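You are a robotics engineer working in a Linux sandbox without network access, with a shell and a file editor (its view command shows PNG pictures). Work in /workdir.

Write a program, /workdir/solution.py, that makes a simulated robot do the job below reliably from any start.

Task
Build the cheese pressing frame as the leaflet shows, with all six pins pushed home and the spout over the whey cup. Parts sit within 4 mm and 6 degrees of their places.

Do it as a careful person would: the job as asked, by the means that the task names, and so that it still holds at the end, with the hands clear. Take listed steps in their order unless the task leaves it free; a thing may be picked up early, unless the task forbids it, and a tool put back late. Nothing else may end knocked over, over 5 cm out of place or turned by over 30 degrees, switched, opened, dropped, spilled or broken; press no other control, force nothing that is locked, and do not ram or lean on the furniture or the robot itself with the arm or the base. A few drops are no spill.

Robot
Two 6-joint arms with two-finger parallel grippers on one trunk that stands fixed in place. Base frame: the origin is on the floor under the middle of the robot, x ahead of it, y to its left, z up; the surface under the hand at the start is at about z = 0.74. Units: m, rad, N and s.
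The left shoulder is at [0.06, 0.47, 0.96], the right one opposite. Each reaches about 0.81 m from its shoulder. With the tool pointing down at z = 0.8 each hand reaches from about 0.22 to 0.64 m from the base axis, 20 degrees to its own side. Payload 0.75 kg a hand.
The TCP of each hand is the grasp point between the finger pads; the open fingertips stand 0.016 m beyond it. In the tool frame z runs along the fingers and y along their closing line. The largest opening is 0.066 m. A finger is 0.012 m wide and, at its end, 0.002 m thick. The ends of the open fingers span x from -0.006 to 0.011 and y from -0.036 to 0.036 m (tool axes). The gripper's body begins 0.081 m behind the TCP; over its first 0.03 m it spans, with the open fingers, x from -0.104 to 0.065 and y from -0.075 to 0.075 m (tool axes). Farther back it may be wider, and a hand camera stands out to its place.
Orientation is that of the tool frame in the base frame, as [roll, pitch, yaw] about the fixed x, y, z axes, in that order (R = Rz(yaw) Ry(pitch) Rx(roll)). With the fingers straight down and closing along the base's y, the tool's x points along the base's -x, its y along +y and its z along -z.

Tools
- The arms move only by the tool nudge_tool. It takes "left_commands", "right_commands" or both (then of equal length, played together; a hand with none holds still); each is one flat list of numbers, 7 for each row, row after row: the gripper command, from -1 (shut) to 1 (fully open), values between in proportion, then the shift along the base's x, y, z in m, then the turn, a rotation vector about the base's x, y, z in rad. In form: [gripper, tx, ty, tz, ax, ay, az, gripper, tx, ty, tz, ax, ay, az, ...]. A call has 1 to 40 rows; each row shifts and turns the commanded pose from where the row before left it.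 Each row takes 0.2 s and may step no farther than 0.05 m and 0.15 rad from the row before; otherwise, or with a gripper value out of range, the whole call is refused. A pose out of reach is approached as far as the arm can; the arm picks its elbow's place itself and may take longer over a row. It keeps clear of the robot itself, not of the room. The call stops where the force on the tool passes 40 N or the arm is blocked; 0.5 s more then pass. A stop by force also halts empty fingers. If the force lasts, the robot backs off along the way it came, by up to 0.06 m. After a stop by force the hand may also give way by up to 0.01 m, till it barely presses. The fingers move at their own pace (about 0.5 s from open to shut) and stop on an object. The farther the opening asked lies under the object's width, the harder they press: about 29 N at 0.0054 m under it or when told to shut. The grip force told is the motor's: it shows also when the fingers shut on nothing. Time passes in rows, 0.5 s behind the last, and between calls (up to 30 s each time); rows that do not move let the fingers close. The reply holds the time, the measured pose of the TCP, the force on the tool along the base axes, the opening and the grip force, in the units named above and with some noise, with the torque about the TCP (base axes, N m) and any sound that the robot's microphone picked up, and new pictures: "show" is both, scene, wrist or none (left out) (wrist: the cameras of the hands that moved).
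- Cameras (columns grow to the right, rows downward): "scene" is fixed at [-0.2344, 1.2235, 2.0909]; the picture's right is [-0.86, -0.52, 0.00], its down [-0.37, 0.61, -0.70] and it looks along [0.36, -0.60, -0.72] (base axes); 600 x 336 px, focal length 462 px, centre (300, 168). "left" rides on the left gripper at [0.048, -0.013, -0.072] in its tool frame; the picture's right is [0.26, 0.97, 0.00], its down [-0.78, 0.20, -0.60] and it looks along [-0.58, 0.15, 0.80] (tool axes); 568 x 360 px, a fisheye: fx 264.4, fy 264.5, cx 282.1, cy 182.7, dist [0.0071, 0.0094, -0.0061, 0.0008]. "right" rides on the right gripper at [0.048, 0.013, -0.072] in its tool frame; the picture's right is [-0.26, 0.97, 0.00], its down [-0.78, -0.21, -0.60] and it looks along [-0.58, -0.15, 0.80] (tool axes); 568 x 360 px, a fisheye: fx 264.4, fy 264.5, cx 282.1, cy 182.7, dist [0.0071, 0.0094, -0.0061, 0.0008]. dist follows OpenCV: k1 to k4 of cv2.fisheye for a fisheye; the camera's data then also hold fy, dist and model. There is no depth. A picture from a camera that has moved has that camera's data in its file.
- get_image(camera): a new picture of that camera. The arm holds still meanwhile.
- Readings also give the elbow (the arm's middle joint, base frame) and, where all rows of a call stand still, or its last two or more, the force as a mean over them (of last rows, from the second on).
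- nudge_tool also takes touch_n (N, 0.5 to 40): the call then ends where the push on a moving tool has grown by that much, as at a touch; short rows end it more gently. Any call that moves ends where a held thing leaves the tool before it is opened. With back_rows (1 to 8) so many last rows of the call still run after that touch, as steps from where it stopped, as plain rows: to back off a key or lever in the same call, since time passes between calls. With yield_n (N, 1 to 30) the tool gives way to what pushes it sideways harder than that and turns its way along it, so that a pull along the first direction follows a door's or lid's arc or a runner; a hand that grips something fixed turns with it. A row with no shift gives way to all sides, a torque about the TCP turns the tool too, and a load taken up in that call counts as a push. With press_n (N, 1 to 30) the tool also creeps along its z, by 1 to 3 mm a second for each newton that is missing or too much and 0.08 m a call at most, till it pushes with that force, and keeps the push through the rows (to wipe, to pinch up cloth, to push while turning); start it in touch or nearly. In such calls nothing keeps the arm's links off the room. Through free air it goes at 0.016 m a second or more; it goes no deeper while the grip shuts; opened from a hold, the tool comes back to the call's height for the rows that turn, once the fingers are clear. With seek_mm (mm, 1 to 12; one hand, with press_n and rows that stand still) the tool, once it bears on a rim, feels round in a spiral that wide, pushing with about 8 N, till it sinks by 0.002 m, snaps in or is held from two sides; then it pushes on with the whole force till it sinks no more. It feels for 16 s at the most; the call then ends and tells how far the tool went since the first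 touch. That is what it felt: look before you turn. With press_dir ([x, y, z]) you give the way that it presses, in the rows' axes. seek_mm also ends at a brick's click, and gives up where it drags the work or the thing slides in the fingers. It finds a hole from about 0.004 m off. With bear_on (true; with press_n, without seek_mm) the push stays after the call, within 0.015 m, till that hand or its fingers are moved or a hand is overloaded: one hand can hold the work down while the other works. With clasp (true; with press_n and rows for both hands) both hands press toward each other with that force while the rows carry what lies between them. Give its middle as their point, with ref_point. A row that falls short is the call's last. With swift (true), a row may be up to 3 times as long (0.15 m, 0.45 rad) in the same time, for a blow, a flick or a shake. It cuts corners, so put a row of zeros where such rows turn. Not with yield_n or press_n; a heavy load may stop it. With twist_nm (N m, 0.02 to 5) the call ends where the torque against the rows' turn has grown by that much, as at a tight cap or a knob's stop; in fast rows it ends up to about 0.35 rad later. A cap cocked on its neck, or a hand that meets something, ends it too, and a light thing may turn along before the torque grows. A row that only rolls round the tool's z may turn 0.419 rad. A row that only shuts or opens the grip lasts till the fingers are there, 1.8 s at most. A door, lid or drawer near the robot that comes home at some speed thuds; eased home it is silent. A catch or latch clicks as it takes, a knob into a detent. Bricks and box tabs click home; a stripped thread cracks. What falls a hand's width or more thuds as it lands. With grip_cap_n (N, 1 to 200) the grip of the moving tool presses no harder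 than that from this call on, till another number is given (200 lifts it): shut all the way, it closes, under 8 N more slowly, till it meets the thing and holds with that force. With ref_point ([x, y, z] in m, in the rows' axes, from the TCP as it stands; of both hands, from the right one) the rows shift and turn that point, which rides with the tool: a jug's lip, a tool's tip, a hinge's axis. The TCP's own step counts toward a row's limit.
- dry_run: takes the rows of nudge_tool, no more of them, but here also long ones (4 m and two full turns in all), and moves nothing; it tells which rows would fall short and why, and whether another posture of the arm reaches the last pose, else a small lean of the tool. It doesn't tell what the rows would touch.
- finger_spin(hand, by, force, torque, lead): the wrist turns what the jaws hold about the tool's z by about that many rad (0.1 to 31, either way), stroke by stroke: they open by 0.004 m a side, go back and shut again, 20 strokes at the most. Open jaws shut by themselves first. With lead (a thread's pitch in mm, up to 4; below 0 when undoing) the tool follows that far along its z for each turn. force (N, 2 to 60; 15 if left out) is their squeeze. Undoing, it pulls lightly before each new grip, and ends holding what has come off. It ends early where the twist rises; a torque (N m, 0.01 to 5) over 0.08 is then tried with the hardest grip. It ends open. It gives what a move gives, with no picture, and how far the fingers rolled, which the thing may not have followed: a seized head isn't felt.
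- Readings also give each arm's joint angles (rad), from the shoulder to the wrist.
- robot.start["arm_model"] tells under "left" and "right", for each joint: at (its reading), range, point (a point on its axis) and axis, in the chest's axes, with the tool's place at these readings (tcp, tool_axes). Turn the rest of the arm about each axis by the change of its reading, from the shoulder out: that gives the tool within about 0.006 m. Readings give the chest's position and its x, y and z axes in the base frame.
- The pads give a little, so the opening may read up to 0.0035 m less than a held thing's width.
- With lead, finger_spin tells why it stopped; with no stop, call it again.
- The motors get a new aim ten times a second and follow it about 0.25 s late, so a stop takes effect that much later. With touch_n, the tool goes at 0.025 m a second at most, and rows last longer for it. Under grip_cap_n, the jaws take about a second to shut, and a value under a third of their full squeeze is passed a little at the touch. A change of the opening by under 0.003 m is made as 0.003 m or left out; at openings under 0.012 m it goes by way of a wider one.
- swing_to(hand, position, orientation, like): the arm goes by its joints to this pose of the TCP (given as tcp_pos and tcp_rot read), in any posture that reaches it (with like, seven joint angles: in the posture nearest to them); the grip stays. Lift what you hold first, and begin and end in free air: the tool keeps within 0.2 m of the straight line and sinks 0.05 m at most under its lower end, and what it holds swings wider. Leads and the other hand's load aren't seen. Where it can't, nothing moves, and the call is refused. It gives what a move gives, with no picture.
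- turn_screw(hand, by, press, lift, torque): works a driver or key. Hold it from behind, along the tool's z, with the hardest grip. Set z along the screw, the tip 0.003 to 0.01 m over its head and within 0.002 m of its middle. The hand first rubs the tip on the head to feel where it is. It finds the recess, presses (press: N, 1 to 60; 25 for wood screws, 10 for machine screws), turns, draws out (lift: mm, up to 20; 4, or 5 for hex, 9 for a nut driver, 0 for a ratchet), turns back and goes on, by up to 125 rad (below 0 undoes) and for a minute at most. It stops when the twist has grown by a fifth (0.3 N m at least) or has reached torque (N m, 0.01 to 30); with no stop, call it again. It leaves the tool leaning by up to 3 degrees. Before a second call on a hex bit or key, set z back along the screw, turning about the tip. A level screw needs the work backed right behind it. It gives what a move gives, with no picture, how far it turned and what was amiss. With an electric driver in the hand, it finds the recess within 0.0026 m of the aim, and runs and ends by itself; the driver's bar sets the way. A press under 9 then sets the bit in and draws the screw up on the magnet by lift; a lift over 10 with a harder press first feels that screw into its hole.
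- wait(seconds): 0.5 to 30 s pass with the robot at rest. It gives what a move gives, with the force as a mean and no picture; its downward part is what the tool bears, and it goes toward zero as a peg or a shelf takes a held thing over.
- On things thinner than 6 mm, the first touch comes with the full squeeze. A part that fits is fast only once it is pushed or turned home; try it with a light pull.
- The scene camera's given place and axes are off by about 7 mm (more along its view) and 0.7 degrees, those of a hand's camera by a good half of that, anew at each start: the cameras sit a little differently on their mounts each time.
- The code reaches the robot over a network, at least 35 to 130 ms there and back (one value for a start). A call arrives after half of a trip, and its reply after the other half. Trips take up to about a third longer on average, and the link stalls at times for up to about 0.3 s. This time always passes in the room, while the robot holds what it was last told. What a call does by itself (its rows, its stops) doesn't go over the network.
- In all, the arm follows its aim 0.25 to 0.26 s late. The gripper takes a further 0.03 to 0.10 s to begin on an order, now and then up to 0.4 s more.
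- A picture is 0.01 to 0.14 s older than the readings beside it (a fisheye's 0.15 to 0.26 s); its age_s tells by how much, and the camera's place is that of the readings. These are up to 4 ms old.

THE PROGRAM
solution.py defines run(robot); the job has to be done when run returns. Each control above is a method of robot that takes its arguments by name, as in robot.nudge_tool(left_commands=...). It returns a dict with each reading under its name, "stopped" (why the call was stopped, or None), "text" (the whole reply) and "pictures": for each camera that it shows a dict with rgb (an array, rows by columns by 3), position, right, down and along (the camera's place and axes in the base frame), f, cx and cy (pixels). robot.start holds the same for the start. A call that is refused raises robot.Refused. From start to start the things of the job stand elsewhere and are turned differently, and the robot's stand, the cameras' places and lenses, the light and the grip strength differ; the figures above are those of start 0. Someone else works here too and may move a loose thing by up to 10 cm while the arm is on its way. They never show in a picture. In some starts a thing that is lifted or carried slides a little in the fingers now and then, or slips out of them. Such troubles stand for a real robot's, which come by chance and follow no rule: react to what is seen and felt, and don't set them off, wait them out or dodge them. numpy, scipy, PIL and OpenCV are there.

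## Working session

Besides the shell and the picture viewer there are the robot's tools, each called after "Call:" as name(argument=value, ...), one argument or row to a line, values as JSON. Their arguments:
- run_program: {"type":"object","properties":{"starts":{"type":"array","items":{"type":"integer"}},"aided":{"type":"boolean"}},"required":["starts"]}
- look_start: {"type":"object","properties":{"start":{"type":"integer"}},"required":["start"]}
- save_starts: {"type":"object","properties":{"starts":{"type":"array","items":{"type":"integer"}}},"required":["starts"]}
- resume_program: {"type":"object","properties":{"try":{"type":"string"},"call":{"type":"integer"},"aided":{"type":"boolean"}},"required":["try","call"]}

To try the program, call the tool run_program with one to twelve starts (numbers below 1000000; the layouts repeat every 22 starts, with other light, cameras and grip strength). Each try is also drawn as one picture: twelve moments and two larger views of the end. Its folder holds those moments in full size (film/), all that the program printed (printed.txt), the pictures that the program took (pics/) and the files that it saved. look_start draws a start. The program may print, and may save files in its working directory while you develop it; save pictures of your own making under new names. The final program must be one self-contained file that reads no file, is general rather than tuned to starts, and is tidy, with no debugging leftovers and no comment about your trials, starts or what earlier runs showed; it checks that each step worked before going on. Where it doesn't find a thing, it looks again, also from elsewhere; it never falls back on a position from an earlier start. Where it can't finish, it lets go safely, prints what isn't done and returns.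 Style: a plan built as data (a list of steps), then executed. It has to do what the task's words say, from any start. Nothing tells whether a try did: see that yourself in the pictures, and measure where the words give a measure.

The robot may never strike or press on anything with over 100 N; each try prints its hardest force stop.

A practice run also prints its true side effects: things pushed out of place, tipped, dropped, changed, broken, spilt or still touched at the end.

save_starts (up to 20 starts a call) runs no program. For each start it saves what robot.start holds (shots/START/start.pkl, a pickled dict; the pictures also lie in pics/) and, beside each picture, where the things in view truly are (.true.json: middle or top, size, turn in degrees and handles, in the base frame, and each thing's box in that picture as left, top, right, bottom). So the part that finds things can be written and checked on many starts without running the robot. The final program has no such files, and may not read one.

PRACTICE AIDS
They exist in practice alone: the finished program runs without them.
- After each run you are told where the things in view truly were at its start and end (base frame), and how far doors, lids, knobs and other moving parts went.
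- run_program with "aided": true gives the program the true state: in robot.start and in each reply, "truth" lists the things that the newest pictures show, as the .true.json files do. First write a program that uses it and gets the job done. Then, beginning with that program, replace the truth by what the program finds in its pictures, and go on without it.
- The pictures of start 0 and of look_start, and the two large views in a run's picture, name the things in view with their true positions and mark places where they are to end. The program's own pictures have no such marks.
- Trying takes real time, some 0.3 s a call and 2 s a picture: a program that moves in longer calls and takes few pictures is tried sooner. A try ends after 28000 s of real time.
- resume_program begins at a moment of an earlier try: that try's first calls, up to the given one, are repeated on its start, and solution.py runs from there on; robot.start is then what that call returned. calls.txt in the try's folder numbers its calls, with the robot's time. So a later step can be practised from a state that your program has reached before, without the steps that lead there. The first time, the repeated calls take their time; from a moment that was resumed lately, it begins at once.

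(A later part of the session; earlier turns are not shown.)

View /workdir/v/a.png

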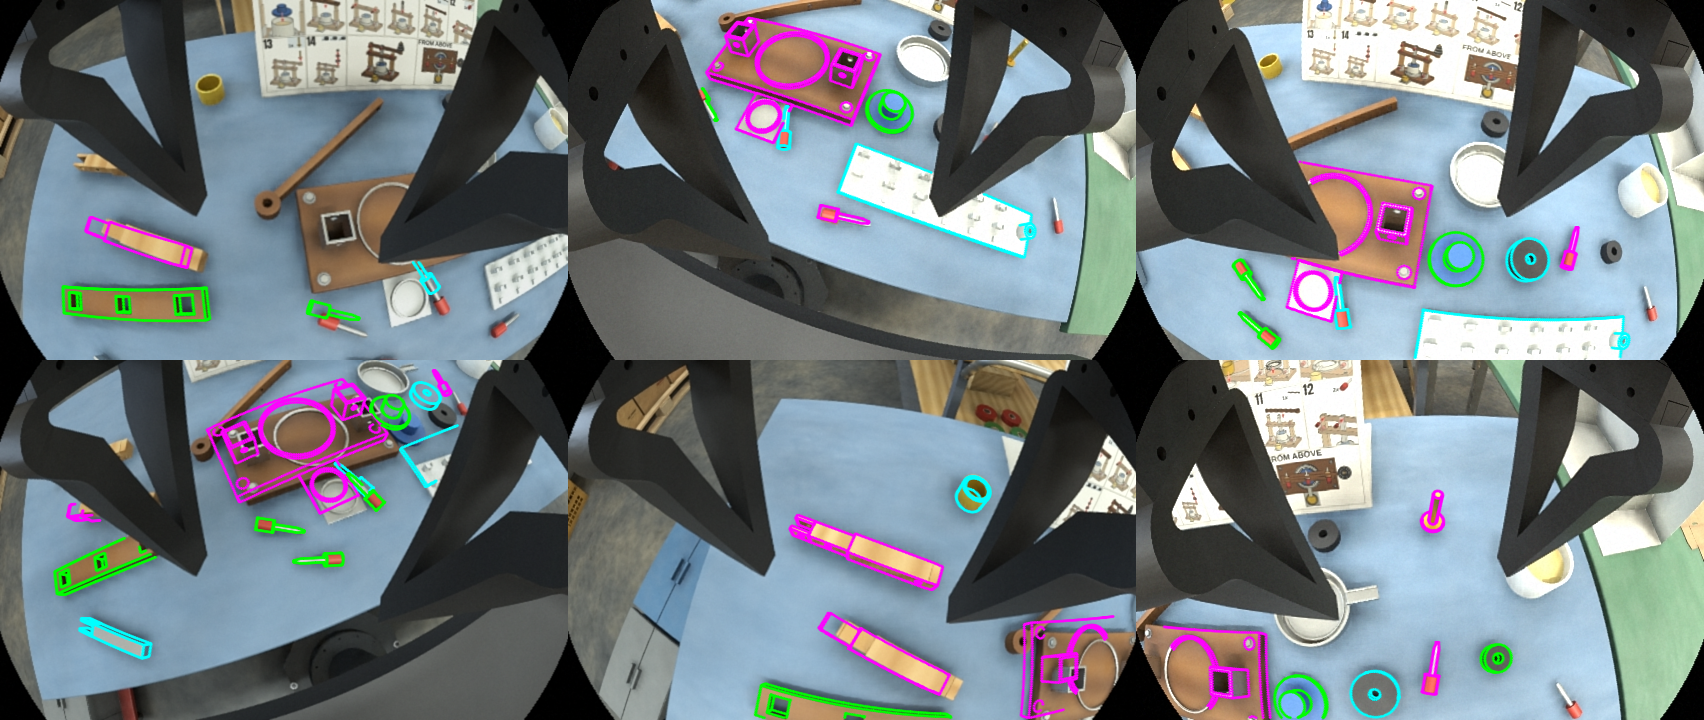

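```bash
cd /workdir && ls -la . src dev && wc -l src/*.py
```

```text
.:
total 56
drwxr-xr-x  9 agent agent 4096 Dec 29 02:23 .
drwxr-xr-x 22 root  root  4096 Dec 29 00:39 ..
-rw-r--r--  1 agent agent   49 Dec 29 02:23 .gitignore
drwxr-xr-x  2 agent agent 4096 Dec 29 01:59 dev
drwxr-xr-x  2 agent agent 4096 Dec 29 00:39 pics
drwxr-xr-x 29 agent agent 4096 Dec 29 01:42 runs
drwxr-xr-x 22 agent agent 4096 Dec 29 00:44 shots
-rw-r--r--  1 agent agent 5091 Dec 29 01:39 solution.py
drwxr-xr-x  2 agent agent 4096 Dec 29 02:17 src
drwxr-xr-x  3 agent agent 4096 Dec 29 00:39 start0
drwxr-xr-x  2 agent agent 4096 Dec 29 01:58 v

dev:
total 42036
drwxr-xr-x 2 agent agent    4096 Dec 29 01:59 .
drwxr-xr-x 9 agent agent    4096 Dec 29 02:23 ..
-rw-r--r-- 1 agent agent     644 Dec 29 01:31 ana1.py
-rw-r--r-- 1 agent agent    3885 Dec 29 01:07 ba.py
-rw-r--r-- 1 agent agent    1549 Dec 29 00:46 base0.py
-rw-r--r-- 1 agent agent    3908 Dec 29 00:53 base1.py
-rw-r--r-- 1 agent agent 2124333 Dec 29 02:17 bel22.pkl
-rw-r--r-- 1 agent agent 2124810 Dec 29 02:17 bel23.pkl
-rw-r--r-- 1 agent agent 2139415 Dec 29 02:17 bel24.pkl
-rw-r--r-- 1 agent agent 2139284 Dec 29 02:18 bel25.pkl
-rw-r--r-- 1 agent agent 2124320 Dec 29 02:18 bel26.pkl
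-rw-r--r-- 1 agent agent 2154951 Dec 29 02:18 bel27.pkl
-rw-r--r-- 1 agent agent 2124557 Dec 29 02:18 bel28.pkl
-rw-r--r-- 1 agent agent 2124340 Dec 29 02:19 bel29.pkl
-rw-r--r-- 1 agent agent 2124307 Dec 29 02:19 bel30.pkl
-rw-r--r-- 1 agent agent 2124509 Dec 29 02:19 bel31.pkl
-rw-r--r-- 1 agent agent 2109899 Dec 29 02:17 bel32.pkl
-rw-r--r-- 1 agent agent 2154783 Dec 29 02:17 bel33.pkl
-rw-r--r-- 1 agent agent 2124795 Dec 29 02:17 bel34.pkl
-rw-r--r-- 1 agent agent 2155087 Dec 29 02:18 bel35.pkl
-rw-r--r-- 1 agent agent 2139121 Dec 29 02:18 bel36.pkl
-rw-r--r-- 1 agent agent 2139530 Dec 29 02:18 bel37.pkl
-rw-r--r-- 1 agent agent 2139362 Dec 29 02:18 bel38.pkl
-rw-r--r-- 1 agent agent 2139603 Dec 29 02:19 bel39.pkl
-rw-r--r-- 1 agent agent 2139492 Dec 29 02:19 bel40.pkl
-rw-r--r-- 1 agent agent 2155077 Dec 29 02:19 bel41.pkl
-rw-r--r-- 1 agent agent    2186 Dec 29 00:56 camu.py
-rw-r--r-- 1 agent agent    1094 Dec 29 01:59 core.py
-rw-r--r-- 1 agent agent    2135 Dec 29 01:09 fing.py
-rw-r--r-- 1 agent agent    2147 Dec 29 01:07 fing0.py
-rw-r--r-- 1 agent agent    1990 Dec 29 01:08 fing1.py
-rw-r--r-- 1 agent agent   64114 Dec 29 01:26 fit1.pkl
-rw-r--r-- 1 agent agent    3642 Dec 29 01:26 fit1.py
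-rw-r--r-- 1 agent agent   64114 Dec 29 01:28 fit2.pkl
-rw-r--r-- 1 agent agent    4720 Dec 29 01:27 fit2.py
-rw-r--r-- 1 agent agent   64372 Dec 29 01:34 fit3.pkl
-rw-r--r-- 1 agent agent    4225 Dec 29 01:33 fit3.py
-rw-r--r-- 1 agent agent     834 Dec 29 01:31 kin0.py
-rw-r--r-- 1 agent agent    5281 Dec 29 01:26 models.py
-rw-r--r-- 1 agent agent     882 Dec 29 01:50 offl.py
-rw-r--r-- 1 agent agent     190 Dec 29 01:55 par.sh
-rw-r--r-- 1 agent agent    1887 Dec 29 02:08 surv.py
-rw-r--r-- 1 agent agent    1183 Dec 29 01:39 survey.py
-rw-r--r-- 1 agent agent     477 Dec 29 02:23 t.py

src:
total 96
drwxr-xr-x 2 agent agent  4096 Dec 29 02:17 .
drwxr-xr-x 9 agent agent  4096 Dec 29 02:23 ..
-rw-r--r-- 1 agent agent  3813 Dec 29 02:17 a_geom.py
-rw-r--r-- 1 agent agent  7876 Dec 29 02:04 b_shape.py
-rw-r--r-- 1 agent agent  1419 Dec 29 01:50 c_hand.py
-rw-r--r-- 1 agent agent 11874 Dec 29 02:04 d_view.py
-rw-r--r-- 1 agent agent  5270 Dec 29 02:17 e_parts.py
-rw-r--r-- 1 agent agent  3212 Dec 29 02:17 f_arm.py
-rw-r--r-- 1 agent agent  9656 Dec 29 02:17 g_belief.py
-rw-r--r-- 1 agent agent 17288 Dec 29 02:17 h_finder.py
-rw-r--r-- 1 agent agent  4315 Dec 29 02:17 i_grips.py
-rw-r--r-- 1 agent agent  8150 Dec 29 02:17 j_scene.py
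  124 src/a_geom.py
  151 src/b_shape.py
   40 src/c_hand.py
  234 src/d_view.py
  146 src/e_parts.py
   62 src/f_arm.py
  210 src/g_belief.py
  306 src/h_finder.py
   93 src/i_grips.py
  151 src/j_scene.py
 1517 total
```

```bash
cd /workdir && cat src/a_geom.py src/b_shape.py src/c_hand.py
```

```text
"""Builds the cheese pressing frame with two arms, guided by the hand cameras.

The parts are known as shapes (edges and solids). Their edges are fitted to the pictures, which tells
where a part lies, where the hand truly is, and how a part sits in the fingers. The job is a list of
steps; for each one a planner picks an arm and a grip, and passes the part over the table to the other
arm where one grip cannot do both the picking and the fitting.
"""
import functools
import itertools
from dataclasses import dataclass, field

import cv2
import numpy as np
from scipy.sparse.csgraph import dijkstra
from scipy.spatial import ConvexHull, cKDTree

MM = 1e-3
DEG = np.pi / 180
EX, EY, EZ = np.eye(3)
SIDES = ("left", "right")
TABLE = 0.74


# ---------------------------------------------------------------- frames

def unit(v):
    v = np.asarray(v, float)
    return v / (np.linalg.norm(v, axis=-1, keepdims=True) + 1e-12)


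def turn(vector):
    """Rotation matrix of a rotation vector."""
    return cv2.Rodrigues(np.asarray(vector, float).reshape(3, 1))[0]


def turn_of(matrix):
    """Rotation vector of a rotation matrix."""
    axis = np.array([matrix[2, 1] - matrix[1, 2], matrix[0, 2] - matrix[2, 0], matrix[1, 0] - matrix[0, 1]]) / 2
    sine, cosine = np.linalg.norm(axis), (np.trace(matrix) - 1) / 2
    if sine < 1e-7:
        return axis if cosine > 0 else cv2.Rodrigues(np.array(matrix))[0].ravel()
    return axis / sine * np.arctan2(sine, cosine)


def turns(axis, angles):
    """Rotation matrices about the x, y or z axis (0, 1, 2), for one angle or many."""
    i, j = (axis + 1) % 3, (axis + 2) % 3
    out = np.zeros(np.shape(angles) + (3, 3))
    out[..., axis, axis] = 1
    out[..., i, i] = out[..., j, j] = np.cos(angles)
    out[..., j, i], out[..., i, j] = np.sin(angles), -np.sin(angles)
    return out


rx, ry, rz = (functools.partial(turns, axis) for axis in range(3))


def frame(position=(0, 0, 0), rotation=np.eye(3)):
    pose = np.eye(4)
    pose[:3, :3], pose[:3, 3] = rotation, position
    return pose


def inverse(pose):
    return frame(-pose[:3, :3].T @ pose[:3, 3], pose[:3, :3].T)


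def carry(pose, points):
    return np.asarray(points) @ pose[:3, :3].T + pose[:3, 3]


def shifted(pose, by):
    return frame(pose[:3, 3] + by, pose[:3, :3])


def nudged(pose, step):
    """The pose shifted by step[:3] and turned by step[3:] about its own origin, in the outer axes."""
    return frame(pose[:3, 3] + step[:3], turn(step[3:]) @ pose[:3, :3])


def step_to(start, goal):
    """The step that nudged() needs to get from one pose to another."""
    return np.concatenate([goal[:3, 3] - start[:3, 3], turn_of(goal[:3, :3] @ start[:3, :3].T)])


def spread(shift, angle, axes=np.eye(3)):
    """Covariance of a step, from standard deviations along and about the given axes (columns)."""
    cov = np.zeros((6, 6))
    cov[:3, :3] = axes @ np.diag(np.broadcast_to(shift, 3) ** 2) @ axes.T
    cov[3:, 3:] = axes @ np.diag(np.broadcast_to(angle, 3) ** 2) @ axes.T
    return cov


def leverage(origin, point):
    """Turns a step about the origin into the same motion told as a step about the point."""
    matrix = np.eye(6)
    matrix[:3, 3:] = np.cross(np.eye(3), point - origin).T
    return matrix


def both(rotation):
    """A rotation that acts on the shift and on the turn of a step."""
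    return np.kron(np.eye(2), rotation)


def across(axis):
    """Two unit vectors at right angles to an axis and to each other."""
    first = unit(np.cross(axis, EX if abs(axis[0]) < 0.9 else EY))
    return first, np.cross(axis, first)


def other_side(side):
    return SIDES[1 - SIDES.index(side)]


def heading(vector):
    return np.arctan2(vector[1], vector[0])


def wrap(angle):
    return (angle + np.pi) % (2 * np.pi) - np.pi


DOWN = np.diag([-1.0, 1.0, -1.0])


# ---------------------------------------------------------------- shapes

class Shape:
    """The edges and solids of a rigid thing in its own frame. It is described in mm and kept in m."""

    def __init__(self, spacing=2.0):
        self.spacing = spacing
        self.points, self.tangents, self.corners = np.zeros((0, 3)), np.zeros((0, 3)), np.zeros((0, 3))
        self.boxes, self.tubes, self.hulls, self.rounds = [], [], [], []

    def _add(self, points, tangents):
        self.points = np.vstack([self.points, points * MM])
        self.tangents = np.vstack([self.tangents, np.broadcast_to(tangents, points.shape)])

    def _stations(self, length):
        count = max(1, round(length / self.spacing))
        return ((np.arange(count) + 0.5) / count)[:, None]

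    def line(self, a, b):
        a, b = np.array(a, float), np.array(b, float)
        self._add(a + (b - a) * self._stations(np.linalg.norm(b - a)), unit(b - a))

    def square(self, half_x, half_y, z, x=0.0, y=0.0):
        corners = [(x + i * half_x, y + j * half_y, z) for i, j in ((1, 1), (-1, 1), (-1, -1), (1, -1))]
        for k in range(4):
            self.line(corners[k - 1], corners[k])
        return corners

    def prism(self, low, high):
        """The edges of an upright prism or frustum between two squares, given as for square()."""
        for a, b in zip(self.square(*low), self.square(*high)):
            self.line(a, b)

    def circle(self, centre, axis, radius):
        u, v = across(np.array(axis, float))
        angle = 2 * np.pi * self._stations(max(2 * np.pi * radius, 16 * self.spacing))
        self._add(centre + radius * (np.cos(angle) * u + np.sin(angle) * v), np.cos(angle) * v - np.sin(angle) * u)

    def solid(self, half_x, half_y, z0, z1, x=0.0, y=0.0):
        centre, half = np.array([x, y, (z0 + z1) / 2]) * MM, np.array([half_x, half_y, (z1 - z0) / 2]) * MM
        self.boxes.append((centre, half))
        self.corners = np.vstack([self.corners, centre + half * np.array(list(itertools.product((1, -1), repeat=3)))])

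    def hull(self, corners):
        self.hulls.append(np.unique(ConvexHull(np.array(corners) * MM).equations.round(7), axis=0))
        self.corners = np.vstack([self.corners, np.array(corners) * MM])

    def box(self, half_x, half_y, z0, z1, x=0.0, y=0.0):
        self.solid(half_x, half_y, z0, z1, x, y)
        self.prism((half_x, half_y, z0, x, y), (half_x, half_y, z1, x, y))

    def outline(self, a, b, radius_a, radius_b):
        """A cylinder or cone, whose two outlines depend on where it is seen from."""
        a, b = np.array(a, float), np.array(b, float)
        along = self._stations(np.linalg.norm(b - a))
        self.rounds.append(((a + (b - a) * along) * MM, unit(b - a), (radius_a + (radius_b - radius_a) * along) * MM))

    def tube(self, a, b, radius, bore=0.0, ends=(True, True), sides=True):
        a, b = np.array(a, float), np.array(b, float)
        axis = unit(b - a)
        self.tubes.append(((a + b) / 2 * MM, axis, np.linalg.norm(b - a) / 2 * MM, radius * MM, bore * MM))
        if sides:
            self.outline(a, b, radius, radius)
        for end, shown in zip((a, b), ends):
            for r in (radius, bore):
                if shown and r:
                    self.circle(end, axis, r)

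    def disc(self, z0, z1, radius, bore=0.0, x=0.0, y=0.0, **options):
        self.tube((x, y, z0), (x, y, z1), radius, bore, **options)

    def edges(self, eye):
        """Points and tangents of all edges and outlines as seen from an eye, hidden ones included."""
        points, tangents = [self.points], [self.tangents]
        for centres, axis, radii in self.rounds:
            offset = eye - centres
            offset -= (offset @ axis)[:, None] * axis
            ratio = np.clip(radii / (np.linalg.norm(offset, axis=1, keepdims=True) + 1e-9), 0, 1)
            towards = unit(offset)
            for sign in (1, -1):
                points.append(centres + radii * (ratio * towards + sign * np.sqrt(1 - ratio ** 2) * np.cross(axis, towards)))
                tangents.append(np.broadcast_to(axis, centres.shape))
        return np.vstack(points), np.vstack(tangents)

    def skeleton(self):
        """Points on all edges and corners, and along the sides of the round parts."""
        outlines = [self.edges(eye)[0][len(self.points):] for eye in 5 * np.eye(3) + 0.1]
        return np.vstack([self.points, self.corners] + outlines)

    def ball(self):
        """Centre and radius of a ball round the whole shape."""
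        centre = (self.skeleton.min(0) + self.skeleton.max(0)) / 2
        return centre, np.linalg.norm(self.skeleton - centre, axis=1).max() + 3 * MM

    def sections(self):
        """The middles of a few sections along the shape's length."""
        low, high = self.skeleton.min(0), self.skeleton.max(0)
        length = (high - low) * (np.arange(3) == np.argmax(high - low))
        count = int(np.clip(length.max() / 0.024, 2, 9))
        return (low + high) / 2 + ((np.arange(count) + 0.5) / count - 0.5)[:, None] * length

    def hides(self, eye, points, margin=-0.25 * MM):
        """Which points this shape, grown by the margin, hides from the eye."""
        rays = points - eye
        rays = np.where(np.abs(rays) < 1e-9, 1e-9, rays)
        far = 1 - (0.3 * MM + 2 * max(margin, 0)) / np.linalg.norm(rays, axis=1)
        hidden = np.zeros(len(points), bool)
        for centre, half in self.boxes:
            a, b = (centre - half - margin - eye) / rays, (centre + half + margin - eye) / rays
            hidden |= np.maximum(np.minimum(a, b).max(1), 0) < np.minimum(np.maximum(a, b).min(1), far)
        for planes in self.hulls:
            rate = rays @ planes[:, :3].T + 1e-12
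            at = (margin - planes[:, 3] - planes[:, :3] @ eye) / rate
            hidden |= np.where(rate < 0, at, 0).max(1).clip(0) < np.minimum(np.where(rate > 0, at, 1).min(1), far)
        for centre, axis, half, radius, bore in self.tubes:
            height, rise = (eye - centre) @ axis, rays @ axis + 1e-12
            offset, flat = eye - centre - height * axis, rays - rise[:, None] * axis
            length = (flat ** 2).sum(1) + 1e-18
            nearest = -(flat @ offset) / length
            miss = offset @ offset - nearest ** 2 * length
            a, b = (-half - margin - height) / rise, (half + margin - height) / rise
            reach = np.sqrt(np.maximum((radius + margin) ** 2 - miss, 0) / length)
            enter = np.maximum(np.maximum(np.minimum(a, b), nearest - reach), 0)
            leave = np.minimum(np.minimum(np.maximum(a, b), nearest + reach), far)
            hit = enter < leave
            if bore:
                reach = np.sqrt(np.maximum((bore - margin) ** 2 - miss, 0) / length)
                hit &= (enter < nearest - reach) | (leave > nearest + reach)
            hidden |= hit
        return hidden

    def distance(self, points):
        """Signed distance from each point to the solids."""
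        best = np.full(len(points), np.inf)
        for centre, half in self.boxes:
            out = np.abs(points - centre) - half
            best = np.minimum(best, np.linalg.norm(np.maximum(out, 0), axis=1) + np.minimum(out.max(1), 0))
        for planes in self.hulls:
            best = np.minimum(best, (points @ planes[:, :3].T + planes[:, 3]).max(1))
        for centre, axis, half, radius, bore in self.tubes:
            offset = points - centre
            height = offset @ axis
            r = np.sqrt(np.maximum((offset ** 2).sum(1) - height ** 2, 0))
            side, end = np.maximum(r - radius, bore - r) if bore else r - radius, np.abs(height) - half
            best = np.minimum(best, np.hypot(np.maximum(side, 0), np.maximum(end, 0)) + np.minimum(np.maximum(side, end), 0))
        return best


# ---------------------------------------------------------------- the hand

@functools.lru_cache(maxsize=64)
def _finger_shape(half_gap):
    shape = Shape(1.5)
    for sign in (1, -1):
        def at(x, y, z):
            return x, sign * (half_gap + y), z

        shape.line(at(-1.6, 0, 16), at(-18.3, 4.55, -31))
        shape.line(at(-1.6, 0, 16), at(8.1, 0, 16))
        shape.line(at(8.1, 2.5, 16), at(17.8, 22.3, -31))
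        tip = [at(x, y, 16) for x in (-1.6, 8.1) for y in (0, 2.5)]
        neck = [at(x, y, -42) for x in (-22.2, 20.3) for y in (5.6, 26.9)]
        back = [at(x, y, z) for x, z in ((-29, -50), (-29, -58), (-21, -81), (21, -81)) for y in (6, 28)]
        shape.hull(tip + neck)
        shape.hull(neck + back)
        shape.tube(at(16, 5.8, -52.5), at(16, 29, -52.5), 12.5, ends=(False, False), sides=False)
    return shape


def finger_shape(gap):
    """Both fingers in the tool's frame."""
    return _finger_shape(round(gap / MM * 5) / 10)


def palm_shape():
    """The gripper's body, its camera and its bracket in the tool's frame."""
    shape = Shape()
    shape.solid(24, 75, -105, -78)
    shape.solid(14, 32, -95, -66, x=53)
    shape.solid(45, 30, -150, -95, x=20)
    shape.hull([(x, y, z) for x, z in ((-40, -95), (-113, -100), (-127, -120), (-110, -148), (-40, -148)) for y in (-27, 27)])
    shape.solid(35, 31, -232, -105, x=-5)
    return shape


PALM = palm_shape()
```

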